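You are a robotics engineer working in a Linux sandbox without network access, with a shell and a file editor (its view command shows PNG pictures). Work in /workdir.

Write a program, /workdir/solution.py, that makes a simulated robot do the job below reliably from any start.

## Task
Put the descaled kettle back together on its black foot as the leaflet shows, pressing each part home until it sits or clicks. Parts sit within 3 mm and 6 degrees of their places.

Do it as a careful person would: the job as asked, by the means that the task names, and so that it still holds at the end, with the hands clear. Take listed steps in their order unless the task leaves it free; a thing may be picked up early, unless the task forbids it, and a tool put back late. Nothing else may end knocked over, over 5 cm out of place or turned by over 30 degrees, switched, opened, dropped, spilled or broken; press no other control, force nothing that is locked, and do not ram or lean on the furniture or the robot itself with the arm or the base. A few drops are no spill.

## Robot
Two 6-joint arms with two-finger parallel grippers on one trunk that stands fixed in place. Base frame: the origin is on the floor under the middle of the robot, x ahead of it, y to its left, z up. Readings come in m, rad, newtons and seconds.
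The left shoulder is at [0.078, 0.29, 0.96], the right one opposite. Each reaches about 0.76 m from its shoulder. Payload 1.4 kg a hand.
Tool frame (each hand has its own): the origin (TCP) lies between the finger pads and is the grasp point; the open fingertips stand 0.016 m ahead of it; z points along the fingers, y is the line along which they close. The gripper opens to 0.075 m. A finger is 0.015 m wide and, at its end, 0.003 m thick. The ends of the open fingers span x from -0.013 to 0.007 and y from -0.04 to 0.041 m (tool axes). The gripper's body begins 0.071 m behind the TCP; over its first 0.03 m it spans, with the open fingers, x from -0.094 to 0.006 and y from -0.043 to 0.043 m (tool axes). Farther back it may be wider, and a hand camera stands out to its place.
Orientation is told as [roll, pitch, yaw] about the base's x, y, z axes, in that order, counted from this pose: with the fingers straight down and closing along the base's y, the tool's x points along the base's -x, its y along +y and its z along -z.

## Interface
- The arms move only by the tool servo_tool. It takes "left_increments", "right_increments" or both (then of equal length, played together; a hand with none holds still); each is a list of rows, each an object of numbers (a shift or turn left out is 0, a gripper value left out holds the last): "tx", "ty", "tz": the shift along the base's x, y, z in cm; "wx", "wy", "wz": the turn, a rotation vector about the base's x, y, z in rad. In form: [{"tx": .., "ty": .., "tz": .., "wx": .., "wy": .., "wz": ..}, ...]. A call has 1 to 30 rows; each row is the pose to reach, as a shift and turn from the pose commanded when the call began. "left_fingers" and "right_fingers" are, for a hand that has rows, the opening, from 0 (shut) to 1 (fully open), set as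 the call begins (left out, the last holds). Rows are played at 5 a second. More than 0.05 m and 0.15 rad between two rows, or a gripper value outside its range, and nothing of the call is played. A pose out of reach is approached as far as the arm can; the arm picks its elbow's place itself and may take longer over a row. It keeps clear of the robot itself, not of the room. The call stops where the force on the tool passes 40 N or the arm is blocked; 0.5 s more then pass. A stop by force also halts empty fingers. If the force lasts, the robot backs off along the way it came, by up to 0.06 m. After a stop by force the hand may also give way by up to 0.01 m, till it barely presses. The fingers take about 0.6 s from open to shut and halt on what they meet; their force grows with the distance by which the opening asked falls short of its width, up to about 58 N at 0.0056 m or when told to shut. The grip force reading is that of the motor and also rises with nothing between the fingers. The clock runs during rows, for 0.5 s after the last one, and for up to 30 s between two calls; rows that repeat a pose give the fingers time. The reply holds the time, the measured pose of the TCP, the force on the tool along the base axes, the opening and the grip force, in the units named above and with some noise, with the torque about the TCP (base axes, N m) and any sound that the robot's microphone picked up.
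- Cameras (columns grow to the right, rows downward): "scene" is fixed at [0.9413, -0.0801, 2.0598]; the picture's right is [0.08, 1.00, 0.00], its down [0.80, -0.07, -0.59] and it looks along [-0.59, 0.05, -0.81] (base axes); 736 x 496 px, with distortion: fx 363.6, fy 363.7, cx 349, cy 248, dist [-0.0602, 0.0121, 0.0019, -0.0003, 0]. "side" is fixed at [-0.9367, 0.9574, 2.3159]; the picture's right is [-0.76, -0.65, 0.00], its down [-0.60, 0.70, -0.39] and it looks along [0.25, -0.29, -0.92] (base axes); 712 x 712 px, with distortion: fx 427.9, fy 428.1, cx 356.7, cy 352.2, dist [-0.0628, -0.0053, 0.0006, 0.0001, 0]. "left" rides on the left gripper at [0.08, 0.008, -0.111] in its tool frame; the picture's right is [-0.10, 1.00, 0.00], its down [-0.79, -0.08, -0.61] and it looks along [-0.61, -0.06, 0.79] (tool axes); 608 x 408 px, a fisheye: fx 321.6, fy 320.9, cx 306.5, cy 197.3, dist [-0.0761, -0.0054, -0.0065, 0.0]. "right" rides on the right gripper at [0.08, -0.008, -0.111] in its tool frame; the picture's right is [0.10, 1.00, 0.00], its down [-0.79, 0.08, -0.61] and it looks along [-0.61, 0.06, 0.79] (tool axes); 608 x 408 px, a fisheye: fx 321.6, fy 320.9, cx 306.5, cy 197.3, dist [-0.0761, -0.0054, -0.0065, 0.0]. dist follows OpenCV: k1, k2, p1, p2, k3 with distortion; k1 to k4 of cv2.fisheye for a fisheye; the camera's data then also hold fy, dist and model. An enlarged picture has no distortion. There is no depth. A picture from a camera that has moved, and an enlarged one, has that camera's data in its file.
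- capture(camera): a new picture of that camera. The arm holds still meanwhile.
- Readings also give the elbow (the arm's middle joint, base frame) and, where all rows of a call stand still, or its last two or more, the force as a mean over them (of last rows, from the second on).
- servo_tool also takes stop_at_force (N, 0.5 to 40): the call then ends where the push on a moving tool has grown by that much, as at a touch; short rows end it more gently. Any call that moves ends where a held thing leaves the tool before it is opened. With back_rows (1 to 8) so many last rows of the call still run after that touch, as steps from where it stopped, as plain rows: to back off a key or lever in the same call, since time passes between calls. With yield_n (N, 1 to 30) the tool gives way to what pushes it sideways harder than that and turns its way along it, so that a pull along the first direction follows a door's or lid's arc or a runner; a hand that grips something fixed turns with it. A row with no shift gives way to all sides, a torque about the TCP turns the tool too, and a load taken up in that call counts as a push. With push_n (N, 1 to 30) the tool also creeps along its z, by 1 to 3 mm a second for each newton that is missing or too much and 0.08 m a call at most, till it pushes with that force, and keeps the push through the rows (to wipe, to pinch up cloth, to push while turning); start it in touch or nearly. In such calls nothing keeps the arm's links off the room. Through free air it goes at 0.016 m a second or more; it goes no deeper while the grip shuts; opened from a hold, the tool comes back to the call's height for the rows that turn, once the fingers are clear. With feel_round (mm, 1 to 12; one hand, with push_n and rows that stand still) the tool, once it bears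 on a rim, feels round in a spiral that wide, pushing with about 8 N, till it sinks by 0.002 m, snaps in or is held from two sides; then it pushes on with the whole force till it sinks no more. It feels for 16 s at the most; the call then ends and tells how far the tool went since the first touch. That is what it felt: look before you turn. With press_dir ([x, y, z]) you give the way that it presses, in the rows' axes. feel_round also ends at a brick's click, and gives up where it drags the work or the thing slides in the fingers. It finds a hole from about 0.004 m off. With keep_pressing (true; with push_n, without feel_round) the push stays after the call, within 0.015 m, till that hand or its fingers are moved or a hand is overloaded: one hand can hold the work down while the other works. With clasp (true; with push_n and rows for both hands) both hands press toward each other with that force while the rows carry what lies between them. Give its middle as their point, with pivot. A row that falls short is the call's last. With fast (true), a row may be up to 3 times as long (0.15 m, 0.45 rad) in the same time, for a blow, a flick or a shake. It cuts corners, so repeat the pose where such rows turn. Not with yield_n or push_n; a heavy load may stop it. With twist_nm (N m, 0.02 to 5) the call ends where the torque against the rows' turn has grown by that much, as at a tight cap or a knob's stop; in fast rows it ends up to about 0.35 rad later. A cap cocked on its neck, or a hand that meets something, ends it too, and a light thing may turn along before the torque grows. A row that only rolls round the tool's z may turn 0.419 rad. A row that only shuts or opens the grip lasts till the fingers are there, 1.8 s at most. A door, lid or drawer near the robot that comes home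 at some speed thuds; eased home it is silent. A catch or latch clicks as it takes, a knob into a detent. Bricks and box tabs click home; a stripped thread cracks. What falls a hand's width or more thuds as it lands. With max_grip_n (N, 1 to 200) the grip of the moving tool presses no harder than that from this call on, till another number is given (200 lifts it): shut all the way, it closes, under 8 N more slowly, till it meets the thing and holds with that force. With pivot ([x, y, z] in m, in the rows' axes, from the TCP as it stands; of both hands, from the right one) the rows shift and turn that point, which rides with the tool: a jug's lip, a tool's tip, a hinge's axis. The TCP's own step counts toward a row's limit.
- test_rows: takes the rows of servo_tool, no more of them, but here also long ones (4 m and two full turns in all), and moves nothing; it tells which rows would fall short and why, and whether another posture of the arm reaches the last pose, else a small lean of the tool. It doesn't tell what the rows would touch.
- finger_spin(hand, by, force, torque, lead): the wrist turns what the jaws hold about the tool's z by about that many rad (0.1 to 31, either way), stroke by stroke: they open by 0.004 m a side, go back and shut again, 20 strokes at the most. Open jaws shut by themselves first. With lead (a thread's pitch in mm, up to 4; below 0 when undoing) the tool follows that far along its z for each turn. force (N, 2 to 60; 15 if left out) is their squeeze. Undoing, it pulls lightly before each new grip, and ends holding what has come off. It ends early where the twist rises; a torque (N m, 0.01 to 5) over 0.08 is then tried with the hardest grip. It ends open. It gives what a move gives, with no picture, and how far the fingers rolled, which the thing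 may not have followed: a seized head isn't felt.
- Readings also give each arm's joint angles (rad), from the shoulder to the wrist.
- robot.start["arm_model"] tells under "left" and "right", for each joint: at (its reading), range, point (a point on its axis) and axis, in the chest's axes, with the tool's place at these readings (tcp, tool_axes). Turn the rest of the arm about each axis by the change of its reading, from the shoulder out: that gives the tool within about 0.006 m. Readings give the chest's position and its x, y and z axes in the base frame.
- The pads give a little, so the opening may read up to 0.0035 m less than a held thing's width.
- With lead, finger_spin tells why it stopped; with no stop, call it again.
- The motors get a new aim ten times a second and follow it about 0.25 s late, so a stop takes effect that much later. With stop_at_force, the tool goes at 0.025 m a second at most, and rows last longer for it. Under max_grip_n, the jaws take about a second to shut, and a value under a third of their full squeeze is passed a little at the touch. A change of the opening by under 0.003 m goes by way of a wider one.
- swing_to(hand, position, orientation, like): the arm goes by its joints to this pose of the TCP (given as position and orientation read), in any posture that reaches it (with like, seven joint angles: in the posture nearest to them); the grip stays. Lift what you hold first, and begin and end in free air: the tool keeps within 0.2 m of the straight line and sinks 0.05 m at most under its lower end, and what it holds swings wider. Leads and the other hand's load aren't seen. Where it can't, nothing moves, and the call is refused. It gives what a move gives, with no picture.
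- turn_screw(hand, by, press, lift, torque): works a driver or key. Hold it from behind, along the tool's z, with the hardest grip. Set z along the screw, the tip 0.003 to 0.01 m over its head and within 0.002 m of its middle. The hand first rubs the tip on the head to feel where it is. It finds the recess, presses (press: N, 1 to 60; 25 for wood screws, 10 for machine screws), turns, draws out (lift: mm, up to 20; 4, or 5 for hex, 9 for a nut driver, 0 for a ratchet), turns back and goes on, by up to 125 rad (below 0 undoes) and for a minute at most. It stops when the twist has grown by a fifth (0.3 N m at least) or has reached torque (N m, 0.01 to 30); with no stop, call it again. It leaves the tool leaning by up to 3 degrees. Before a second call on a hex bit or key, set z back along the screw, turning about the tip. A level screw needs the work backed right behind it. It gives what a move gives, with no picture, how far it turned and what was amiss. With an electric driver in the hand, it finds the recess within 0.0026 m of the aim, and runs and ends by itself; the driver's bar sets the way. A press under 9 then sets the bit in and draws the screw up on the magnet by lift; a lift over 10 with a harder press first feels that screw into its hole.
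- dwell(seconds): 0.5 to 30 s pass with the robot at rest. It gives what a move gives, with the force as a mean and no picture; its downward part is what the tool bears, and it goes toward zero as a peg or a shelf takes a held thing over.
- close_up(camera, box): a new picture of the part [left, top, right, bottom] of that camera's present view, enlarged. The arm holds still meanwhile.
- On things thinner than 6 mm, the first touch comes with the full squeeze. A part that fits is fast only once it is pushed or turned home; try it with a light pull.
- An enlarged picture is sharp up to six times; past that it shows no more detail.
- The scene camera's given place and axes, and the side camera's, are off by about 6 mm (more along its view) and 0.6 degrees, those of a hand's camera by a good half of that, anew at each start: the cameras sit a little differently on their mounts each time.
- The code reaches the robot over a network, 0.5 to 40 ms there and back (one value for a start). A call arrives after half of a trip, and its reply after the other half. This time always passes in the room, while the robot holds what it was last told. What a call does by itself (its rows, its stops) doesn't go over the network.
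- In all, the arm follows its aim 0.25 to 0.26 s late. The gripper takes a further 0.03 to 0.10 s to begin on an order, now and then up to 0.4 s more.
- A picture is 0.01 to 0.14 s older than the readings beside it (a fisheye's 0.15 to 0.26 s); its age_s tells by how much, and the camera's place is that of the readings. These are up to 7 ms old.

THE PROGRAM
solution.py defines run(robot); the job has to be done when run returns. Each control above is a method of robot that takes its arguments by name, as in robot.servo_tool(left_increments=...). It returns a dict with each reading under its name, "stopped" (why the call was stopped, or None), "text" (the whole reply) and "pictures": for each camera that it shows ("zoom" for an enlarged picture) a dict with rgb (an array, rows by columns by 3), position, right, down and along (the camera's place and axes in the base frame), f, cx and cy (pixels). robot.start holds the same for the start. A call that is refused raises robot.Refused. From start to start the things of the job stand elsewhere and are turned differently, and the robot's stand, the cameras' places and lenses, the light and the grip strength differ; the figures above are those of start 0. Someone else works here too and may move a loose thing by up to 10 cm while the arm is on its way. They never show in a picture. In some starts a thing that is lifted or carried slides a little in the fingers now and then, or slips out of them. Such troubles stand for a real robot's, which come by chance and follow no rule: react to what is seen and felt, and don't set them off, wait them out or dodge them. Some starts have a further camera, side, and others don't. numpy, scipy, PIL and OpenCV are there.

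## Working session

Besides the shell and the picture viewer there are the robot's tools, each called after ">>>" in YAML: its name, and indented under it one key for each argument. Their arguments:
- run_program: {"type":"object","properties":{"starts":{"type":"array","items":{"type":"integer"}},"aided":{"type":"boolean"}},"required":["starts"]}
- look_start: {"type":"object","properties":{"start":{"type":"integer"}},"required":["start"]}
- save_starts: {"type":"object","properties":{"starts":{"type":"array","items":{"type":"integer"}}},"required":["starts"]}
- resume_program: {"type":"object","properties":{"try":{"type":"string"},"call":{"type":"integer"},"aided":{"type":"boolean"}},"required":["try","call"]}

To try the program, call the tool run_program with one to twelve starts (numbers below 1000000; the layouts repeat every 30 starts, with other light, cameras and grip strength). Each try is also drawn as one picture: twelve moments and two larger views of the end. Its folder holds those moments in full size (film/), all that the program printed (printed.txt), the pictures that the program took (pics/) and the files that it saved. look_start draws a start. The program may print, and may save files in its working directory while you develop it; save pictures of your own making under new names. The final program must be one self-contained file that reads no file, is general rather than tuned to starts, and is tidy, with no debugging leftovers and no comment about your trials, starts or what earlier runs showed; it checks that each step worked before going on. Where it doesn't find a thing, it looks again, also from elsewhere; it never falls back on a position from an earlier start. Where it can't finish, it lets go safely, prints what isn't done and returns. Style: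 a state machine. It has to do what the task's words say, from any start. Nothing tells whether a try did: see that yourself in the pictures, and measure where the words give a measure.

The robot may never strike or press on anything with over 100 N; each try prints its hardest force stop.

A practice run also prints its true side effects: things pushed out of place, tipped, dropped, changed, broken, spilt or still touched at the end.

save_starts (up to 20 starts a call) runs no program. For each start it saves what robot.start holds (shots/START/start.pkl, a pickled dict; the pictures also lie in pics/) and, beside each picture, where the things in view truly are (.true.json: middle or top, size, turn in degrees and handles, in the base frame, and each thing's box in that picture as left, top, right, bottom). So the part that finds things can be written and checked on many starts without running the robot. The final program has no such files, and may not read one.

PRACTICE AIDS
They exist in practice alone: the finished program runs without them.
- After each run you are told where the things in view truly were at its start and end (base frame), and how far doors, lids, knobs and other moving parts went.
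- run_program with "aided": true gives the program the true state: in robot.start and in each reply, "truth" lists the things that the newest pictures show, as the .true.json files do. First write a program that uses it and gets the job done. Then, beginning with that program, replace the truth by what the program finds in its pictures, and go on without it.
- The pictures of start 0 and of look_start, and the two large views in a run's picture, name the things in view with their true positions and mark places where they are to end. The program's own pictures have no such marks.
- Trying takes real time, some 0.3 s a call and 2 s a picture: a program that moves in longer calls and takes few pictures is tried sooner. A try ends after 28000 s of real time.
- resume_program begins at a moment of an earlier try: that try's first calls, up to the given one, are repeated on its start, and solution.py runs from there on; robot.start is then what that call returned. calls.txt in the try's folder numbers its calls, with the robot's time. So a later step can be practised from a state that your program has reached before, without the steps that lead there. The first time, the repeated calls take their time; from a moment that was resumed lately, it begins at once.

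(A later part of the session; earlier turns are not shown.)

```bash
cd /workdir; cat src/k_plan.py src/j_room.py
```

```text
# ---------------------------------------------------------------- planning

BACK_OFF = 0.03
HAND_CORNERS = np.array([(7, 3, 16), (-6, 3, 16), (-90, 24, -50), (7, 24, -50), (96, 0, -98), (103, 0, -114)]) * MM

# A hold at one end of a move: the part's pose, the tool's, the jaws' opening there, the empty
# hand's way off, and the height that is free for the full hand.
Stop = namedtuple("Stop", "part tool opening way_off rise")
Move = namedtuple("Move", "cost arm grasp source target")
# What all moves of a part cost, the first of them, and whether that ends at the part's place.
Plan = namedtuple("Plan", "cost move final")


def tightness(free):
    """What it costs to have only so much room."""
    return 2.5 * np.maximum(0, 1 - free / (4.5 * MM)) ** 2


class Station:
    """A pose in which a part is taken up or set down, and what each grasp costs each arm there.

    The pose comes in variants that serve alike. The costs start as lower bounds; clearance is
    checked only for the holds that get a chance.
    """

    def __init__(self, rooms, kind, poses, rise, gaps, extra=0.0):
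        self.rooms, self.kind, self.poses, self.gaps = rooms, kind, poses, gaps
        self.rise, self.stops = np.broadcast_to(rise, len(poses)), {}
        ups = np.tensordot(poses[:, 2], kind.tools, (1, 1))[..., None]
        half = kind.widths[:, None] / 2 + HAND_CORNERS[:, 1]
        heights = ups[:, :, 3] + ups[:, :, 0] * HAND_CORNERS[:, 0] - np.abs(ups[:, :, 1]) * half + ups[:, :, 2] * HAND_CORNERS[:, 2]
        free = heights.min(-1) - rooms[0].bench.ground(carry(poses[0], kind.centre), -0.02)
        rows, columns = np.nonzero((free > 0.7 * MM) & (ups[:, :, 2, 0] < 0.2))
        tools = poses[rows] @ kind.tools[columns]
        ends = np.array([tools, shifted(tools, -BACK_OFF * tools[:, :3, 2]), shifted(tools, np.outer(self.rise[rows], EZ))])
        self.cramp = tightness(free.clip(0)).astype(np.float16)
        common = 0.8 * np.arccos(np.clip(-tools[:, 2, 2], -1, 1)) ** 2 + self.cramp[rows, columns]
        self.costs = np.full((len(rooms), *free.shape), np.inf, np.float16)
        for costs, room in zip(self.costs, rooms):
            margin = room.arm.solve(ends)[1].min(0).clip(0)
            costs[rows, columns] = np.where(margin > 0.07, common + 1.5 * np.exp(-margin / 0.15) + 0.1 * np.exp(-margin), np.inf)
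        self.costs += np.reshape(extra, (-1, 1))

    def least(self):
        """The cost of each arm's each grasp, in one row."""
        return self.costs.astype(np.float32).min(1).ravel()

    def hold(self, choice):
        """Arm, variant and grasp for a place in that row."""
        side, column = divmod(choice, len(self.kind.grasps))
        return side, int(self.costs[side, :, column].argmin()), column

    def check(self, hold):
        """Put a hold's clearance into its cost."""
        side, row, column = hold
        room, grasp, T = self.rooms[side], self.kind.grasps[column], self.poses[row]
        tool, best = T @ grasp.tool, (np.inf, None)

        def clearance(opening, shifts):
            return room.clearance(room.arm.solve(np.array([shifted(tool, shift) for shift in shifts]))[0], hand_balls(opening), 6 * MM).min()

        def own_clearance(opening, shifts):
            balls = hand_balls(opening)
            centres = carry(grasp.tool, balls[:, :3]) + (np.array(shifts) @ T[:3, :3])[:, None]
            return (self.kind.tree.query(centres, distance_upper_bound=0.04)[0] - balls[:, 3]).min()

        closes = own_clearance(grasp.width + 4 * MM, [tool[:3, 2] * MM]) > 0
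        carried = closes and clearance(grasp.width + 2 * min(self.gaps), [np.zeros(3)])
        if carried > MM:
            carried = clearance(grasp.width, np.outer(np.linspace(0, self.rise[row], 2 + int(self.rise[row] / 0.01)), EZ))
        for number, way in enumerate((-tool[:3, 2], EZ) if carried > MM else ()):
            shifts = np.outer(np.linspace(0, BACK_OFF, 5), way)
            for rank, gap_ in enumerate(self.gaps):
                opening = min(grasp.width + 2 * gap_, WIDEST)
                if 0.3 * (rank + number) + tightness(carried) < best[0] and own_clearance(opening, shifts) > 0.5 * gap_ - 0.5 * MM:
                    free = min(carried, clearance(opening, shifts))
                    cost = 0.3 * (rank + number) + tightness(free)
                    if free > MM and cost < best[0]:
                        best = cost, Stop(T, tool, opening, way * BACK_OFF, self.rise[row])
        self.costs[hold] += max(best[0] - self.cramp[row, column], 0)
        self.stops[hold] = best[1]


def best_move(source, target, limit=9.0):
    """The cheapest arm and grasp that serve at two stations, if one is below a limit."""
    kind = source.kind
    while True:
        totals = source.least() + target.least() + np.tile(kind.penalties, 2)
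        choice = int(totals.argmin())
        if totals[choice] >= limit:
            return None
        holds = [(station, station.hold(choice)) for station in (source, target)]
        unchecked = [(station, hold) for station, hold in holds if hold not in station.stops]
        if not unchecked:
            side, _, column = source.hold(choice)
            return Move(totals[choice], source.rooms[side].arm, kind.grasps[column], *[station.stops[hold] for station, hold in holds])
        Station.check(*unchecked[-1])


class Planner:
    """Chooses the moves that bring one part to its place, by way of the table where one grasp will not do.

    The kettle is reckoned with as it will stand when the part is due. For a part that is in a hand
    already, the first move keeps to that hand and its hold.
    """

    TAKING = np.array([7, 4.5, 2.8]) * MM
    LEAVING = np.array([4, 2.2]) * MM
    STOP_COST, EASY, HARD, HOPELESS = 1.5, 3.0, 4.5, 30.0

    def __init__(self, bench, part, keep_off=()):
        self.bench, self.part, self.keep_off = bench, part, keep_off
        holder, finals = bench.holder(part), bench.finals(bench.site)
        self.kind = part.kind.with_holds(part.spurned, holder and Grasp(inv(part.local), inv(part.local)[:3, 3], holder.width + MM, 3.0))
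        others = [body for body in bench.lying if part not in body.line()]
        coming = [Frame(finals[body], shape=body.shape) for body in bench.parts[:bench.parts.index(part)] if not body.seated]
        self.now, self.then = ([Room(bench, arm, bodies, [bench.other(arm).parked]) for arm in bench.arms] for bodies in (others, others + coming))
        self.source, self.seat = self.taking(self.now), self.seating(finals[part])
        if holder:
            hold = bench.arms.index(holder), 0, len(self.kind.grasps) - 1
            self.source.costs[:] = np.inf
            self.source.costs[hold], self.source.stops[hold] = -self.kind.penalties[-1], None
            self.seat.costs[..., -1] += 3 * self.kind.wariness[-1]

    def taking(self, rooms):
        skin = carry(self.part.T, self.kind.shape.skin)
        things = rooms[0].coarse.data
        beside = things[cKDTree(skin[:, :2]).query(things[:, :2], distance_upper_bound=0.008)[0] < 1, 2]
        rise = np.clip(beside.max(initial=0) + 0.014 - skin[:, 2].min(), 0.022, 0.05)
        return Station(rooms, self.kind, self.kind.variants(self.part.T), rise, self.TAKING)

    def seating(self, goal):
        kind = self.kind
        drops = np.repeat(kind.drops, kind.turns)
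        poses = shifted(np.tile(goal @ kind.spins, (len(kind.drops), 1, 1)), np.outer(drops, EZ))
        return Station(self.then, kind, poses, kind.approach - drops, self.LEAVING, np.minimum(150 * drops, 0.5 + 20 * drops))

    def table_stops(self):
        """For level places with room about them: where the part is let go, where it then lies, and what that stop costs."""
        bench, kind = self.bench, self.kind
        things = cKDTree(np.vstack([self.now[0].coarse.data, bench.kettle_at(bench.site), *self.keep_off])[:, :2])

        def space(points, margin):
            level = bench.in_zone(points, margin + 0.02) & (bench.ground(points, margin) == bench.ground(points, -margin))
            return things.query(points[:, :2])[0] * level

        spots = np.array(list(itertools.product(np.arange(0.25, 0.6, 0.015), np.arange(-0.54, 0.5, 0.015), [0.0])))
        spots[:, 2] = bench.ground(spots)
        reach = np.max([np.linalg.norm((spots - arm.chain.points[0])[:, :2], axis=1) for arm in bench.arms], axis=0)
        spaces = space(spots, kind.girth + 6 * MM) - kind.girth
        worth = np.where(spaces > 0.012, 3 - 2 * np.exp(-spaces / 0.04) - 0.5 * (reach > 0.56) - np.abs(spots[:, 0] - 0.43), 0)
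        outline, stops = kind.shape.skin[kind.shape.skin_rank < 300 / len(kind.shape.skin)], []
        for _ in range(12):
            if worth.any():
                spot = spots[worth.argmax()]
                worth[np.linalg.norm(spots - spot, axis=1) < 0.085] = 0
                for rest, shakiness in kind.steady_rests:
                    for yaw in np.arange(0, 360 / (kind.turns if abs(rest[2, 2]) > 0.99 else 1), 20) * DEG:
                        T = upright(*spot, yaw) @ rest
                        room = space(carry(T, outline), 5 * MM).min()
                        if room > 0.012:
                            lying, *tipping = [Station(self.then, kind, kind.variants(upright(*spot, yaw) @ way), 0.022, self.TAKING)
                                               for way in [rest, *kind.tipping_into(rest)]]
                            cost = self.STOP_COST + shakiness + 2 * math.exp(-room / 0.012)
                            stops += [(lying, lying, cost)] + [(station, lying, cost + 3) for station in tipping]
        return stops

    def direct(self, source):
        move = best_move(source, self.seat)
        return Plan(move.cost if move else self.HOPELESS, move, True)

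    def by_way_of_table(self, source, limit, dead_end=np.inf):
        """The cheapest chain of moves with at least one stop; a chain that ends on the table costs a dead end more."""
        ends, starts, extras = zip((self.seat, self.seat, 0.0), *self.table_stops())
        leaving, taking = (np.array([station.least() for station in stations]) for stations in (ends, starts))
        best, extras, penalties = Plan(limit, None, False), np.float32(extras), np.float32(np.tile(self.kind.penalties, 2))
        for round_ in range(120):
            onward, successors = np.r_[0, extras[1:] + dead_end].astype(np.float32), {}
            for _ in range(3):
                totals = taking + ((leaving + onward[:, None]).min(0) + penalties)
                better = np.flatnonzero(totals.min(1) + extras < onward - 1e-3)
                choices = totals[better].argmin(1)
                successors.update(zip(better, (leaving[:, choices] + onward[:, None]).argmin(0)))
                onward[better] = totals[better, choices] + extras[better]
            totals = (leaving + (source.least() + penalties)).min(1) + np.r_[np.inf, onward[1:]]
            chain = [totals.argmin()]
            if totals.min() > best.cost - 0.2 - 0.03 * round_:
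                break
            while chain[-1] in successors:
                chain.append(successors[chain[-1]])
            moves = [best_move(start, ends[i]) for start, i in zip([source] + [starts[i] for i in chain], chain)]
            for i in chain:
                leaving[i], taking[i] = ends[i].least(), starts[i].least()
            if all(moves):
                cost = sum(move.cost for move in moves) + extras[chain].sum() + (dead_end if chain[-1] else 0)
                best = min(best, Plan(cost, moves[0], False), key=lambda plan: plan.cost)
        return best

    def to_seat(self):
        plan = self.direct(self.source)
        detour = plan.cost > self.EASY and self.by_way_of_table(self.source, plan.cost - 0.5)
        return detour if detour and detour.move else plan

    def aside(self, limit=HOPELESS):
        return self.by_way_of_table(self.source, limit, dead_end=10)

    def early(self):
        """A move to make now, if the kettle would leave the part hard to take."""
        source = self.taking(self.then)
        later = self.direct(source).cost
        if later > self.HARD:
            later = self.by_way_of_table(source, later).cost
        return self.by_way_of_table(self.source, later - 1) if later > self.HARD else Plan(later, None, False)


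def in_the_way(bench, site, room=0.018):
    """The loose parts that would leave less than some room about the kettle; tall ones need more."""
    kettle = cKDTree(bench.kettle_at(site)[:, :2])
    skins = {part: carry(part.T, part.shape.skin) for part in bench.lying if part is not bench.foot}
    return [part for part, skin in skins.items()
            if kettle.query(skin[:, :2])[0].min() < room + 0.032 * (skin[:, 2].max() > TABLE_TOP + 0.06)]


def choose_site(bench):
    """Where the foot is to stand: on the bare table in reach of both arms, turned so that the right one can put in the handle."""
    shoulder = bench.arms[1].chain.points[0]
    choices = []
    for x, y in itertools.product(np.arange(0.38, 0.46, 0.015), np.arange(-0.13, 0.08, 0.01)):
        spot = np.array([x, y, TABLE_TOP])
        away = (spot - shoulder)[:2]
        site = upright(*spot, math.atan2(away[1], away[0]) + np.interp(norm(away), (0.38, 0.5), (22, 34)) * DEG)
        if bench.in_zone(spot, 0.068) and bench.ground(carry(site, bench.foot.shape.skin), 0.012).max() < TABLE_TOP + MM:
            strain = (max(norm((spot - arm.chain.points[0])[:2]) - reach for arm, reach in zip(bench.arms, (0.38, 0.35))) / 0.06) ** 2
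            choices.append((strain + 0.6 * len(in_the_way(bench, site)), site))
    if not choices:
        raise Setback("there is no room for the kettle between the boards")
    return min(choices, key=lambda choice: choice[0])[1]


def next_move(bench, due):
    """The part to move next for the sake of the one that is due, and its plan."""
    held = next((arm.held for arm in bench.arms if arm.held), None)
    if held:
        planner = Planner(bench, held)
        plan = held is due and planner.to_seat()
        return held, plan if plan and plan.move else planner.aside()
    if due is bench.foot:
        for room, method in ((0.018, Planner.aside), (0.13, Planner.early)):
            for part in in_the_way(bench, bench.site, room):
                plan = method(Planner(bench, part))
                if plan.move:
                    return part, plan
    plan = Planner(bench, due).to_seat()
    if plan.move:
        return due, plan
    skin = carry(due.T, due.shape.skin)
    apart = {part: part.kind.tree.query(carry(inv(part.T), skin[::5]))[0].min() - part.middle[2] + TABLE_TOP
             for part in bench.lying if not part.seated and part is not due}
    for part in sorted(apart, key=apart.get):
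        clearing = apart[part] < 0.03 and Planner(bench, part, [around(due, 0.07)]).aside()
        if clearing and clearing.move:
            return part, clearing
    return due, plan


# ------------------------------------------------------ clearance and routes

ROUGH_HAND = np.vstack([PALM_BALLS[:16:5] + (0, 0, 0, 0.02), PALM_BALLS[3:13:3] + (0, 0, 0, 0.02), PALM_BALLS[16:],
                        np.array([(x, y, z, r) for y in (-42, 0, 42) for x, z, r in ((-3, 0, 22), (-18, -35, 32), (-62, -52, 32))]) * MM])


def load_balls(shape, local):
    """Spheres on the skin of a part that rides with the tool."""
    points = carry(local, shape.skin[shape.skin_rank < 160 / len(shape.skin)])
    return np.column_stack([points, np.full(len(points), 0.06 * shape.radius)])


class Room:
    """All that one arm has to keep clear of, as it stands now."""

    WALL = -0.32
    LEAFLET_SLOPE = 0.35
    FAR = 0.016

    def __init__(self, bench, arm, bodies=None, partner=None):
        """By default it holds the parts that are in no hand, and the other arm where it is."""
        self.bench, self.arm = bench, arm
        self.bodies = bench.lying if bodies is None else bodies
        holders = bench.rack.shape.skin[bench.rack.shape.skin[:, 2] > (BOARD[2] + 1) * MM]
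        points = np.vstack([carry(bench.rack.T, holders)] + [carry(body.T, body.shape.skin) for body in self.bodies])
        self.fine = cKDTree(points)
        self.coarse = cKDTree(points[np.unique(np.round(points / 0.007), axis=0, return_index=True)[1]])
        other = bench.other(arm)
        centres, radii = other.balls(np.array([other.q] if partner is None else partner), ROUGH_HAND)
        stands = [each.chain.points[0] * (1, 1, 0) + EZ * z for each in bench.arms for z in (0.88, 0.94)]
        trunk = [(-0.03, 0, z) for z in np.arange(0.9, 1.4, 0.07)]
        self.centres = np.vstack([centres.reshape(-1, 3), trunk, stands])
        self.radii = np.r_[np.tile(radii, len(centres)) + bench.elbow_room, [0.07] * len(trunk), [0.06] * len(stands)]
        self.movers = len(self.radii) - len(stands) - len(trunk)

    def gaps(self, centres, radii, far=FAR):
        """The least free distance about each set of spheres, told only up to some way off."""
        gaps = centres[..., 2] - self.bench.ground(centres, 0.7 * radii + MM)
        small = radii < 0.008
        for tree, group in ((self.fine, small), (self.coarse, ~small)):
            if group.any():
                near = tree.query(centres[..., group, :], distance_upper_bound=radii[group].max() + far)[0]
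                gaps[..., group] = np.minimum(gaps[..., group], near)
        x, y, z = np.moveaxis(carry(inv(self.bench.rack.T), centres), -1, 0)
        leaflet = np.maximum(Bench.LEAFLET_CORNER[0] + self.LEAFLET_SLOPE * z - x, y - Bench.LEAFLET_CORNER[1])
        return np.minimum((np.minimum(gaps, np.minimum(y - self.WALL, leaflet)) - radii).min(-1), far)

    def clearance(self, q, riders, far=FAR):
        """The same for the whole arm in some postures, with spheres that ride with its tool."""
        centres, radii = self.arm.balls(q, riders)
        large = np.flatnonzero((radii > 0.012) | (np.arange(len(radii)) % 6 == 0))
        apart = np.linalg.norm(centres[..., large, None, :] - self.centres, axis=-1) - self.radii - radii[large, None]
        apart[..., large >= len(riders), self.movers:] = far
        slab = np.linalg.norm(np.maximum(centres[..., ::2] - np.multiply(STAND, MM), 0), axis=-1) - radii - 0.01
        return np.min([self.gaps(centres, radii, far), apart.min((-1, -2)), slab.min(-1)], axis=0)

    def _ways(self, start, end, first, last):
        """Lists of postures from one to another, by ever higher and wider detours."""
        arm = self.arm
        levels = [0] + [level for level in np.arange(0.80, 1.12, 0.025) if level > min(first[2], last[2])]
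        detours = [(max(level - first[2], 0) + max(level - last[2], 0) + (0 if aside is None else 0.02 + abs(aside)), level, aside)
                   for level in levels for aside in (None, 0, -0.06, 0.06, -0.12, 0.12)]
        for _, level, aside in sorted(detours, key=lambda detour: detour[0]):
            rise, sink = (arm.displaced(q, EZ * max(level - place[2], 0)) for q, place in ((start, first), (end, last)))
            corners = [rise] if level > first[2] else []
            if aside is not None:
                middle = (rise + sink) / 2
                corners.append(arm.displaced(middle, np.array([aside, 0, max(level - arm.pose_at(middle)[2, 3], 0)])))
            yield corners + ([sink] if level > last[2] else []) + [end]

    def _passage(self, start, end, riders):
        """Postures that lead from one to another: as low as is safe, and with no load over the open jug."""
        arm = self.arm
        first, last = (arm.pose_at(q)[:3, 3] for q in (start, end))
        at_ends = np.clip(self.clearance(np.array([start, end]), riders), (-0.02, -MM), 6 * MM) - 1.5 * MM
        open_tops = [body.T[:2, 3] for body in self.bodies if arm.held and body.kind.name == "jug"
                     and min(norm(body.T[:2, 3] - place[:2]) for place in (first, last)) > 0.06]
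        best = (np.inf, None)
        for number, corners in enumerate(self._ways(start, end, first, last)):
            if best[0] <= 0.15 * MM * number:
                break
            path = np.vstack([np.linspace(a, b, 2 + int(arm.distance(a, b) / 0.012)) for a, b in zip([start, *corners], corners)])
            places = arm.pose_at(path)[:, :2, 3]
            away = np.linalg.norm(places[:, None] - (first[:2], last[:2]), axis=2)
            free = self.clearance(path, riders)
            if (free >= np.minimum((at_ends + 0.03 * away).min(1), 5 * MM)).all():
                lack = (np.minimum((at_ends + 0.15 * away).min(1), 0.013) - free).clip(0).max()
                over = sum((np.linalg.norm(places - top, axis=1) < np.minimum(0.06 + 0.2 * away.min(1), 0.08)).any() for top in open_tops)
                best = min(best, (lack + (0.15 * number + 6 * over) * MM, corners), key=lambda route: route[0])
        return best[1]

    def _way_out(self, q, riders):
        """Postures that lead by short straight steps from a tight place to where there is more room."""
        arm, corners = self.arm, [q]
        ways = [unit(np.array(way, float)) for way in itertools.product((-1, 0, 1), (-1, 0, 1), (0, 1)) if any(way)]
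        for _ in range(4):
            T, here = arm.pose_at(corners[-1]), self.clearance(corners[-1], riders, 0.04)
            joints, margins = arm.solve(np.array([[shifted(T, way * step * MM) for step in (5, 10, 15, 20)] for way in [-T[:3, 2]] + ways]))
            free = np.where(margins > 0.03, self.clearance(joints, riders, 0.04), -1)
            gains = np.where(free.min(1) > min(here - MM, 5 * MM), free[:, -1] - here, 0)
            if gains.max() > MM:
                corners.append(joints[gains.argmax(), -1])
        return corners

    def route(self, end, riders):
        """Postures that lead the arm to another one; failing a plain way, out of tight places first, and then by a high stop."""
        arm = self.arm
        passage = self._passage(arm.q, end, riders)
        if passage or self.clearance(end, riders) < -2.5 * MM:
            return passage
        leaving, arriving = (self._way_out(q, riders) for q in (arm.q, end))
        passage = self._passage(leaving[-1], arriving[-1], riders)
        for stop in [arm.posture(x, y, 1.06, 0, 30) for x in (0.3, 0.42) for y in (0.3, 0.15, 0, -0.15)]:
            halves = passage or [self._passage(a, b, riders) for a, b in ((leaving[-1], stop), (stop, arriving[-1]))]
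            passage = passage or all(halves) and halves[0] + halves[1]
        return leaving[1:] + passage + arriving[-2::-1] if passage else None
```

```bash
cd /workdir; cat src/l_eyes.py src/n_seek.py src/y_dev.py
```

```text
# ------------------------------------------------------------- close looks

CUBE = np.vstack([np.eye(3), -np.eye(3)])
PINCH = np.array([0, 0, 7]) * MM


def around(body, margin):
    """Points that frame a body with a margin."""
    skin = body.shape.skin[body.shape.skin_rank < 80 / len(body.shape.skin)]
    return (carry(body.T, skin)[:, None] + CUBE * margin).reshape(-1, 3)


def slide_doubt(part, mm, degrees):
    """Covariance of a held part for a slide along the pads and a turn about the pinch."""
    back = inv(part.local)
    A = np.kron(np.eye(2), back[:3, :3])
    A[:3, 3:] = skew(carry(back, PINCH)) @ back[:3, :3]
    return A @ doubt(np.array([1, 0.3, 1]) * mm, np.array([0.5, 1, 0.5]) * degrees) @ A.T


class Look:
    """Pictures from one or both hands, enlarged about some points, and the poses that they put right."""

    NEAR = (3.5, 2.2, 1.4, 0.9, 0.6)
    WIDE = (11, 8, 5.5) + NEAR
    SEEN = 0.28
    CELL = 0.025

    def __init__(self, bench, arms, points=None):
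        self.bench, self.tools = bench, [arm.tool for arm in arms]
        self.pictures = [arm.picture(points) for arm in arms]
        self.bodies, self.before, self.results = [], {}, []
        for picture in self.pictures:
            picture.shade = SHADE

    def verdict(self, body):
        return verdict(self.pictures, body, self.bench.screens)

    def least_verdict(self, bodies):
        """The best verdict on any of some bodies, in the picture where that is worst; a picture that hides them has no say."""
        screens = self.bench.screens
        verdicts = [[verdict([picture], body, screens) for body in bodies if colour_score(picture, body, screens)[1] > 0.3]
                    for picture in self.pictures]
        return min([max(each) for each in verdicts if each], default=0.5)

    @staticmethod
    def _adopt(belief):
        for frame, state in belief.items():
            frame.local, frame.covariance = state

    def _attempt(self, guess, reaches):
        self._adopt(guess)
        frames = list(self.before)
        priors = [blend(np.eye(4), self.before[frame][0], 0.75) if frame in self.tools else frame.local for frame in frames]
        matches, covariance = fit(self.pictures, self.bodies, self.bench.screens, frames, reaches, priors)
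        worth = (score(matches) + score(matches, self.bodies[0])) / 2 - 0.04 * (reaches != self.NEAR)
        self.results.append((worth, {frame: (frame.local, covariance[6 * i:6 * i + 6, 6 * i:6 * i + 6]) for i, frame in enumerate(frames)}))
        self._adopt(self.before)

    def fit(self, bodies, free, guesses=()):
        """Fit some frames and the hands' own slop, as they stand and then by each guess at what has changed.

        A guess gives frames other poses and covariances; it has to do clearly better to be believed.
        The frames keep what has been learnt of them.
        """
        self.bodies, self.results = bodies, []
        self.before = {frame: (frame.local, frame.covariance) for frame in free + self.tools}
        self._attempt({}, self.NEAR)
        self._attempt({}, self.WIDE)
        self.consider(guesses, self.WIDE[1:])

    def consider(self, guesses, reaches=WIDE[2:]):
        """Add further guesses to the last fit."""
        self._adopt(self.before)
        for guess in guesses:
            self._attempt(guess, reaches)
        self._adopt(max(self.results, key=lambda result: result[0])[1])

    def _displacement(self, picture, bodies):
        """The shift across a picture's view after which some bodies' outlines suit it best."""
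        middle = bodies[0].middle
        edges = picture.edges(middle, 2 * MM)
        slid, _ = edges.slide(*outline_of(picture, bodies, self.bench.screens, 2 * edges.stride), self.CELL * picture.scale(middle))
        return picture.eye + picture.rays(picture.pixels(middle) + slid) * norm(middle - picture.eye) - middle

    def realignments(self, bodies, riders):
        """Guesses at where the hands are: by how each sees some bodies, or by how the second sees what rides with the first."""
        choices = [[-self._displacement(picture, bodies) for picture in self.pictures]]
        for picture, shift in zip(self.pictures[1:], choices[0][1:]):
            across, along = shift + self._displacement(picture, riders), unit(bodies[0].middle - picture.eye)
            choices += [[across + along * depth * MM, shift] for depth in (0, -9, 9)]
        return [{tool: (inv(tool.parent.T) @ shifted(tool.T, shift), 2 * Arm.SLOP) for tool, shift in zip(self.tools, shifts)}
                for shifts in choices]

    def scout(self, frame, bodies, poses, axes):
        """Of some poses of a frame, each shifted a little along two axes, those where its bodies best suit each picture."""
        pitch = np.clip(bodies[0].shape.radius / 14, MM, 2.1 * MM)
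        steps = np.arange(-round(self.CELL / 2 / pitch), round(self.CELL / 2 / pitch) + 1) * pitch
        shifts = np.array(list(itertools.product(steps, steps))) @ axes
        screens = [screen for screen in self.bench.screens if frame not in screen.line()]
        for picture in self.pictures:
            finds = []
            for T in poses:
                there = Frame(T)
                moved = [Frame(inv(frame.T) @ body.T, there, shape=body.shape) for body in bodies]
                if picture.faces(moved[0]):
                    edges = picture.edges(moved[0].middle, 1.5 * pitch)
                    worths = edges.agreement(*outline_of(picture, moved, moved, 4 * edges.stride), shifts)
                    there.local = shifted(T, shifts[worths.argmax()])
                    colour, seen = colour_score(picture, moved[0], screens)
                    finds.append((worths.max() * (0.3 + 0.7 * colour) * min(1.0, 2 * seen), there.local))
            for _, T in sorted(finds, key=lambda find: -find[0])[:4 // len(self.pictures)]:
                yield frame.local @ inv(frame.T) @ T

    def shoves(self, frame, bodies, reach):
        """Guesses at where a thing that stands on the table may have been pushed to, and how it may have been turned."""
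        bench, steps, level = self.bench, np.arange(-reach, reach + MM, self.CELL), np.array([EX, EY])
        others = [body for body in bench.lying if frame not in body.line()]
        shifts = np.array([shift for shift in itertools.product(steps, steps, [0]) if norm(shift) < reach + self.CELL / 2])
        shifts[:, 2] = bench.ground(frame.middle + shifts) - bench.ground(frame.middle)
        places = [T for T in self.scout(frame, bodies, [shifted(frame.T, shift) for shift in shifts], level)
                  if all(norm(carry(T, frame.shape.middle) - body.middle) > body.kind.girth for body in others)]
        turns = [turned(T, EZ * turn, T[:3, 3] if T[2, 2] > 0.9 else carry(T, frame.shape.middle))
                 for T in places[:3] for turn in steps / self.CELL * 9 * DEG]
        for T in self.scout(frame, bodies, turns, level):
            yield {frame: (T, into(T, doubt((4, 4, 1), (0.5, 0.5, 8))))}

    def slips(self, part):
        """Guesses at how a part may have slid in the fingers: along the pads, about the pinch, or along its own rim."""
        turns = [turned(part.local, EY * turn * DEG, PINCH) for turn in (0, -7, 7, -15, 15, -24, 24, -35, 35)]
        spins = [part.local @ upright(yaw=turn * DEG) for turn in (-5, 5, -10, 10, -16, 16) if part.kind.turns == 1]
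        for local in self.scout(part, [part], part.parent.T @ np.array(turns + spins), part.parent.T[:3, ::2].T):
            yield {part: (local, slide_doubt(part, 3, 6))}


def share_seen(body, eye, screens):
    points = carry(body.T, body.shape.skin[body.shape.skin_from(carry(inv(body.T), eye), 150)])
    hidden = [screen.shape.hides(carry(inv(screen.T), eye), carry(inv(screen.T), points)) for screen in screens
              if screen is not body and norm(screen.middle - body.middle) < 0.2 + screen.shape.radius]
    return 1 - np.any(hidden, axis=0).mean() if len(points) else 0.0


def vantages(bench, worker, tools, part, T):
    """Postures in which the other hand sees a part at a pose from another side than the working hand, best first.

    The working hand will be at the first of some tool poses then, and needs room for the others.
    """
    helper, there = bench.other(worker), Frame(T, shape=part.shape)
    screens = [Frame(tools[0] @ piece.local, shape=piece.shape) for piece in worker.hand] + [there]
    screens += [body for body in bench.lying if body is not part] + [bench.stand]
    focus = (there.middle + T[:3, 3]) / 2
    sight = unit(focus - (tools[0] @ worker.camera.local)[:3, 3])
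    views, likings = [], []
    for distance, roll, dip, aside in itertools.product((0.22, 0.27, 0.32, 0.38), (0, -45, 45, -90, 90), (66, 76), (0, -18, 18, -34, 34)):
        turn = rot(EX * roll * DEG) @ rot(EZ * aside * DEG) @ rot(-EY * dip * DEG) @ FINGERS_DOWN
        views.append(pose(turn, -EX * distance) @ pose(None, -helper.camera.local[:3, 3]))
        likings.append((1 - abs(roll) / 570 - abs(aside) / 200 - (dip - 66) / 100) / math.sqrt(distance))
    choices = []
    for azimuth, (elevation, liking) in itertools.product(np.arange(0, 360, 20) * DEG, ((12, 0.7), (27, 1), (42, 1), (57, 0.9))):
        aim = rot(EZ * azimuth) @ rot(EY * elevation * DEG)
        joints, margins = helper.solve(pose(aim, focus) @ np.array(views))
        if margins.max() > 0.1:
            seen = np.prod([0.1 + share_seen(body, focus - 0.27 * aim @ EX, screens) for body in (there, part.host)])
            worths = liking * norm(np.cross(aim @ EX, sight)) * seen * np.array(likings)
            choices += zip(worths[margins > 0.1], joints[margins > 0.1])
    room = Room(bench, helper, bench.known, worker.solve(np.array(tools))[0])
    postures = np.array([q for _, q in sorted(choices, key=lambda choice: -choice[0])])
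    for first in range(0, len(postures), 100):
        batch = postures[first:first + 100]
        yield from batch[room.clearance(batch, ROUGH_HAND, 0.03) > 0.02]


# ------------------------------------------------------ looking for lost parts

class Search:
    """Looks for parts that are not where they were: close by, then over the whole table, then from many sides."""

    def __init__(self, survey):
        self.survey, self.bench = survey, survey.bench

    def _scan_from(self, arm, postures, lost=None):
        """A scan from the first of some postures that the arm can get to."""
        bench = self.bench
        room = Room(bench, arm)
        for q in postures:
            corners = room.clearance(q, ROUGH_HAND, 0.03) > 0.02 and route_to(bench, arm, q, WIDEST)
            if corners:
                arm.sweep(corners)
                arm.set_fingers(WIDEST)
                look = Look(bench, [arm])
                look.fit(bench.fixtures, [])
                if lost:
                    self._try_nearby(look, lost)
                return [Scan(bench, still(look.pictures[0], arm.hand))]
        return []

    def _try_nearby(self, look, part):
        """See whether a lost part, with all that sits on it, has only been pushed along, or has come to sit in its place."""
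        bench, before = self.bench, part.local
        group = sorted([each for each in bench.parts if part in each.line()], key=lambda each: -each.shape.radius)
        seats = [{part: (part.goal, doubt((1, 1, 4), 3))}] if part is bench.due and part.host in bench.known else []
        part.known, part.covariance = True, into(before, doubt((4, 4, 1), (2, 2, 8)))
        look.fit(group, [part], seats)
        look.consider(look.shoves(part, group[:2], 0.1))
        part.known = look.verdict(group[0]) > Survey.SURE
        if not part.known:
            part.local = before

    def glance(self, part):
        """Scans, from up to two sides, of where a part was thought to be, by the nearer free hand."""
        bench, scans = self.bench, []
        place = np.r_[part.middle[:2], TABLE_TOP]
        arm = min(bench.arms, key=lambda arm: norm(place - arm.chain.points[0]) + 0.3 * norm(place - arm.tool.T[:3, 3]) + bool(arm.held))
        park(bench, bench.other(arm))
        part.hang(None)
        part.known, poses = False, []
        for distance, elevation, azimuth in itertools.product((0.27, 0.33, 0.39), (65, 50, 78), np.arange(0, 360, 20) * DEG):
            eye = place - rot(EZ * azimuth) @ rot(EY * elevation * DEG) @ EX * distance
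            poses.append(pose(rot(EZ * azimuth) @ rot(EY * (elevation - 62) * DEG) @ FINGERS_DOWN, eye) @ pose(None, -arm.camera.local[:3, 3]))
        joints, margins = arm.solve(np.array(poses))
        high_enough = np.array(poses)[:, 2, 3] > TABLE_TOP + self.tallest_lost + 0.04
        joints = joints[(margins > 0.1) & high_enough]
        for roll in (-0.8, 0.8):
            if not part.known:
                scans += self._scan_from(arm, sorted(joints, key=lambda q: abs(q[5] - roll) + 10 * arm.pose_at(q)[2, 3]), part)
        return scans

    @property
    def tallest_lost(self):
        lost = [part for part in self.bench.parts if part not in self.bench.known]
        return max([part.shape.skin[:, 2].max() + (part.T[2, 3] - TABLE_TOP) * part.seated for part in lost], default=0.0)

    def overview(self):
        """A scan from the fixed camera, which also shows what else has been moved."""
        bench = self.bench
        for arm in bench.arms:
            park(bench, arm)
        picture = self.survey.overview()
        for part in [part for part in bench.known if not part.parent]:
            if colour_score(picture, part, bench.fixtures)[1] > 0.7 and verdict([picture], part, bench.fixtures) < 0.1:
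                part.known = False
        return [Scan(bench, picture)]

    def check_table(self):
        """Make sure that the fixed camera still shows each loose part as it did before, where no arm hides it."""
        bench, picture = self.bench, self.survey.overview(0.5)
        picture.shade = SHADE
        centres, radii = map(np.concatenate, zip(*[arm.balls(arm.q, ROUGH_HAND) for arm in bench.arms]))
        for part in bench.lying:
            apart = np.linalg.norm(np.cross(centres - part.middle, unit(picture.eye - part.middle)), axis=1) - radii
            if not part.seated and apart.min() > part.shape.radius and colour_score(picture, part, bench.fixtures)[1] > 0.85:
                (place, before), now = part.last_sight, verdict([picture], part, bench.fixtures)
                part.last_sight = part.middle, now
                if now < 0.5 * (before if norm(place - part.middle) < 4 * MM else min(before, 0.5)) - 0.08:
                    raise Lost(part)

    def check_heading(self, part):
        """Have the fixed camera tell which way a nearly round part faces, as a hand's view may miss what shows it."""
        if len(part.kind.twins) > 1:
            for arm in self.bench.arms:
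                park(self.bench, arm)
            settle_twins([self.survey.overview(0.8)], part, self.bench.fixtures)

    def tours(self):
        scans = []
        for arm in [arm for arm in self.bench.arms if not arm.held]:
            for x, y, z, *angles in Survey.TOUR:
                lowest = max(z, TABLE_TOP + self.tallest_lost + 0.05)
                scans += self._scan_from(arm, [arm.posture(x, y, lowest + more, *angles) for more in (0, 0.04, 0.08)])
            park(self.bench, arm)
        return scans

    def _find_kettle(self, scans):
        """Look for the foot with all that sits on it."""
        bench, foot, pictures = self.bench, self.bench.foot, [scan.picture for scan in scans]
        group = [part for part in bench.parts if foot in part.line()]
        mark = max(group, key=lambda part: part.shape.radius)
        raised, best = inv(foot.T) @ mark.T, (Survey.LIKELY, foot.local, False)
        for _, T in [found for scan in scans for found in scan.find(mark.kind, [shifted(mark.kind.rests[0], EZ * raised[2, 3])], 4)]:
            T = T @ inv(raised)
            foot.local, foot.covariance = upright(*T[:2, 3], bench.ground(T[:3, 3]), heading(T)), doubt((8, 8, 1), (1, 1, 8))
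            fit(pictures, group, bench.fixtures + group, [foot], (8, 5, 3, 2, 1))
            best = max(best, (verdict(pictures, mark, bench.fixtures + group), foot.local, True), key=lambda result: result[0])
        _, foot.local, foot.known = best

    def _gather(self, scans, needed):
        if scans and not self.bench.foot.known and self.bench.foot.seated:
            self._find_kettle(scans)
        if scans and (self.bench.foot.known or not self.bench.foot.seated):
            self.survey.gather(scans, needed, 4, every_rest=True)

    def run(self, part):
        """Look for a part, beginning where it was last thought to be, if anywhere."""
        scans = self.glance(part) if part.known else []
        if not part.known:
            self._gather(scans, Survey.SURE)
        if not part.known:
            scans += self.overview()
            self._gather(scans[-1:], Survey.LIKELY)
        if not part.known:
            scans = self.tours() + scans
            self._gather(scans, Survey.LIKELY)
        if not part.known:
            raise Missing(f"the {part.name} is nowhere to be seen")
        if not part.parent:
            self.check_heading(part)


# ---- dev only
import resource, pickle, os, sys, time, glob, traceback
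np.set_printoptions(precision=2, suppress=True, linewidth=200)
class Spy:
    def __init__(s, r, n=0): s.r = r; s.n = n; s.start = r.start; s.Refused = r.Refused; s.t = 0; s.truth = {}
    def __getattr__(s, k):
        def f(**kw):
            s.n += 1
            o = getattr(s.r, k)(**kw)
            s.t = o.get('time_s', s.t)
            if s.t > LIMIT[0]: raise TimeoutError
            for t in o.get('truth') or []: s.truth[t['name']] = t
            if k != 'servo_tool' and 'heard' in o['text']: print('   [%d] %s (%s)' % (s.n, re.findall('heard.*', o['text'])[0], k))
            if k == 'servo_tool':
                extra = [l for l in o['text'].split('\n') if not l.startswith(('left_', 'right_', 'time_s', 'chest', 'truth')) and 'allow a turn' not in l]
                extra = ' | '.join(extra)
                if extra not in SEEN or o['stopped'] or 'heard' in extra or 'reach' in extra: print('   [%d] %s' % (s.n, extra[:300]))
                SEEN.add(extra)
            return o
        return f
SEEN = set(); LIMIT = [1e9]
def frames_of(b):
    F = {'rack': b.boards[0], 'board': b.boards[1]}
    F.update({p.name: p for p in b.parts})
    for a in b.arms: F.update({a.name + k: f for k, f in dict(flange=a.flange, tool=a.tool, camera=a.camera, f0=a.fingers[0], f1=a.fingers[1]).items()})
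    return F
PLAIN = (int, float, bool, str, np.ndarray, np.floating, np.bool_, type(None), Counter)
def state_of(b):
    F = frames_of(b); N = {id(f): k for k, f in F.items()}
    S = {k: ({x: v for x, v in vars(f).items() if isinstance(v, PLAIN) and x not in ('seat', 'parent', 'shape', 'host')}, N.get(id(f.parent))) for k, f in F.items()}
    A = [({x: v for x, v in vars(a).items() if isinstance(v, PLAIN) and x != 'held'}, {k: v for k, v in a.reply.items() if k != 'pictures'}, a.held and a.held.name) for a in b.arms]
    for x, a in zip(A, b.arms): x[0]['_lag'] = vars(a.lag)
    return pickle.loads(pickle.dumps((S, A, dict(site=b.site, spurned={p.name: p.spurned for p in b.parts}))))
def restore(b, st):
    F = frames_of(b)
    for k, (v, par) in st[0].items(): vars(F[k]).update(v); F[k].parent = F.get(par)
    if len(st) > 2:
        b.site = st[2]['site']
        for p in b.parts: p.spurned = st[2]['spurned'][p.name]
    for a, (v, r, h) in zip(b.arms, st[1]): vars(a).update(v); a.reply = r; a.held = F.get(h); vars(a.lag).update(v.get('_lag', {}))
def save(b, tag, **more):
    print('== %s  call %d  t %.0f cpu %.0f MB %d' % (tag, b.robot.n, b.robot.t, time.process_time(), resource.getrusage(0).ru_maxrss / 1024), flush=True)
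    pickle.dump((state_of(b), more), open('state_%d.pkl' % b.robot.n, 'wb'))
def resume(robot, run, call):
    spy = Spy(robot, call); spy.start = pickle.load(open('/workdir/runs/%s/start.pkl' % run, 'rb'))
    pickle.dump(spy.start, open('start.pkl', 'wb'))
    b = Bench(spy); st, more = pickle.load(open('/workdir/runs/%s/state_%d.pkl' % (run, call), 'rb')); restore(b, st)
    return b, more
def fresh(robot):
    pickle.dump(robot.start, open('start.pkl', 'wb'))
    return Bench(Spy(robot))
_look = Look.__init__; _fit = Look.consider
def look_init(s, bench, arms, *a, **k):
    _look(s, bench, arms, *a, **k); s.n = bench.robot.n; s.names = [x.name for x in arms]; s.state0 = state_of(bench); dump(s, [])
def dump(s, bodies):
    pics = [(n, cv2.imencode('.jpg', p.levels[0], [1, 95, cv2.IMWRITE_JPEG_SAMPLING_FACTOR, cv2.IMWRITE_JPEG_SAMPLING_FACTOR_444])[1], vars(p.lens)) for n, p in zip(s.names, s.pictures)]
    pickle.dump(dict(pics=pics, before=s.state0, after=state_of(s.bench), bodies=[getattr(b, 'name', 'rack') for b in bodies], truth=s.bench.robot.truth), open('look_%04d.pkl' % s.n, 'wb'))
def look_fit(s, *a, **k):
    bodies = s.bodies; p = bodies[0]; T0 = s.before.get(p, [p.local])[0]
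    r = _fit(s, *a, **k); dump(s, bodies); sh, tu = gap(T0, p.local)
    text = '  look %d g%d/%d %s %s' % (s.n, np.argmax([x[0] for x in s.results]), len(s.results), ' '.join('%.2f' % s.verdict(b) for b in bodies[:4]), 'held' if p.parent is not None and p.parent.shape is None else 'free')
    text += ' d %s %s' % (f1(sh / MM), f1(tu / DEG))
    if len(bodies) > 1 and getattr(p, 'host', None) is bodies[1] and s.bench.rack not in bodies: text += ' MISS %s %s' % (f1(p.miss()[0] / MM), f1(p.miss()[1] / DEG))
    print(text, 'slop', ' '.join(f1(t.local[:3, 3] / MM) for t in s.tools), 'F', [x for x in s.bench.arms if x.name == s.names[0]][0].force[2], flush=True)
    return r
def f1(v): return '[' + ' '.join('%.1f' % x for x in v) + ']'
Look.__init__ = look_init; Look.consider = look_fit

def mv(m):
    if not m: return 'NONE'
    t=lambda s:s and '%.0f/%.0f'%(math.acos(np.clip(-s.tool[2,2],-1,1))/DEG,(s.opening-m.grasp.width)*500)
    return '%s%.1f[%s %s] pinch %s pad %s'%(m.arm.name[0],m.cost,t(m.source),t(m.target),m.grasp.point/MM,carry(inv(m.grasp.tool),m.grasp.point)/MM)
_hinit = Handling.__init__
def hinit(h, b, p, m):
    print(p.name, mv(m), 'from', p.T[:3, 3], 'to', m.target.part[:3, 3], 'rise %.0f' % (m.target.rise / MM), 'call', b.robot.n, flush=True); _hinit(h, b, p, m)
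Handling.__init__ = hinit
VERBOSE = [0]
_follow = Arm.follow
def follow(a, path, *x, **k):
    q0 = a.q; _follow(a, path, *x, **k); T = a.pose_at(path[-1])
    if VERBOSE[0]: print('    move', a.name[0], ''.join(str(j + 1) for j in range(6) if abs(path[-1][j] - q0[j]) > 1e-5).ljust(6), f1(gap(T, a.flange.T)[0] / MM), '%.1f' % (norm(gap(T, a.flange.T)[1]) / DEG), 'Fz', a.force[2], *(a.lag.values.T * 1e3).round(0).astype(int))
Arm.follow = follow
_sf = Arm.set_fingers
def sf(a, w, **k):
    _sf(a, w, **k)
    if w is None: print('  grip %.1f force %.0f' % (a.width / MM, a.reply[a.name + '_grasp_force']))
Arm.set_fingers = sf

_bear = Arm.bear
def bear(a, T, f, *x, **k):
    _bear(a, T, f, *x, **k); print('  bear %.0f: Fz %.1f short %s' % (abs(f[2]), a.force[2], f1(gap(T, a.tool.T)[0] / MM)))
Arm.bear = bear
_sway = Arm.sway
def sway(a, T, *x):
    _sway(a, T, *x); print('  rub: Fz %.1f short %s' % (a.force[2], f1(gap(T, a.tool.T)[0] / MM)))
Arm.sway = sway

def _wrap_state(name):
    f = getattr(Job, name)
    def g(j):
        if name in ('choose', 'put_in', 'press', 'mend', 'recover', 'inspect'): save(j.bench, name.upper() + ' ' + (j.bench.due.name if j.bench.due else ''), scene=j.surveyor.scene.local)
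        try: return f(j)
        except Setback as e:
            print('!!', j.bench.robot.n, e, '<', ' '.join(x.name for x in traceback.extract_tb(e.__traceback__)[1:]), flush=True); raise
    setattr(Job, name, g)
for _s in State:
    if _s is not State.END: _wrap_state(_s.name.lower())
_search = Survey.search
def search(sv, part, scans, *a):
    r = _search(sv, part, scans, *a)
    if sv.bench.site is not None or r[0] < .52: print('  search', part.name, len(scans), '%.2f' % r[0], r[1] is not None and (r[1][:3, 3], r[1][2, :3]), 'call', sv.bench.robot.n)
    return r
Survey.search = search
def job_from(robot, run, call):
    b, more = resume(robot, run, call); j = Job.__new__(Job); B = Bench.__new__; Bench_ = globals()['Bench']
    globals()['Bench'] = lambda r: b; j.__init__(b.robot); globals()['Bench'] = Bench_
    j.surveyor.scene.local = more['scene']; j.surveyed = True
    return j
def quiet(f):
    out = sys.stdout; sys.stdout = open('log.txt', 'w', buffering=1)
    try: f()
    except TimeoutError: print('TIME')
    except Exception: print('!! CRASH', traceback.format_exc()[-700:])
    finally:
        sys.stdout = out; L = open('log.txt').read().split('\n')
        print('\n'.join([l[:150] for l in L if l.startswith('!!')][:14] + L[-2:]))

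_verdict = verdict
def check_table(s, _f=Search.check_table):
    o = []
    def v(pics, p, sc): x = _verdict(pics, p, sc); o.append('%s %.0f/%.0f' % (p.kind.name[:4], 100 * x, 100 * p.last_sight[1])); return x
    globals()['verdict'] = v
    try: _f(s)
    finally: globals()['verdict'] = _verdict; print('  table', ' '.join(o))
Search.check_table = check_table
def start_number(robot):
    for f in glob.glob('/workdir/shots/*/start.pkl'):
        if np.allclose(pickle.load(open(f, 'rb'))['pictures']['scene']['position'], robot.start['pictures']['scene']['position'], atol=1e-3): return int(f.split('/')[-2])
def only(job, names):
    b = job.bench; keep = [p for p in b.parts if p.kind.name in names.split()]
    b.parts = keep + [p for p in b.parts if p not in keep]
    Bench.due = property(lambda s: next((p for p in keep if not p.seated), None))
    job.inspected = True
```

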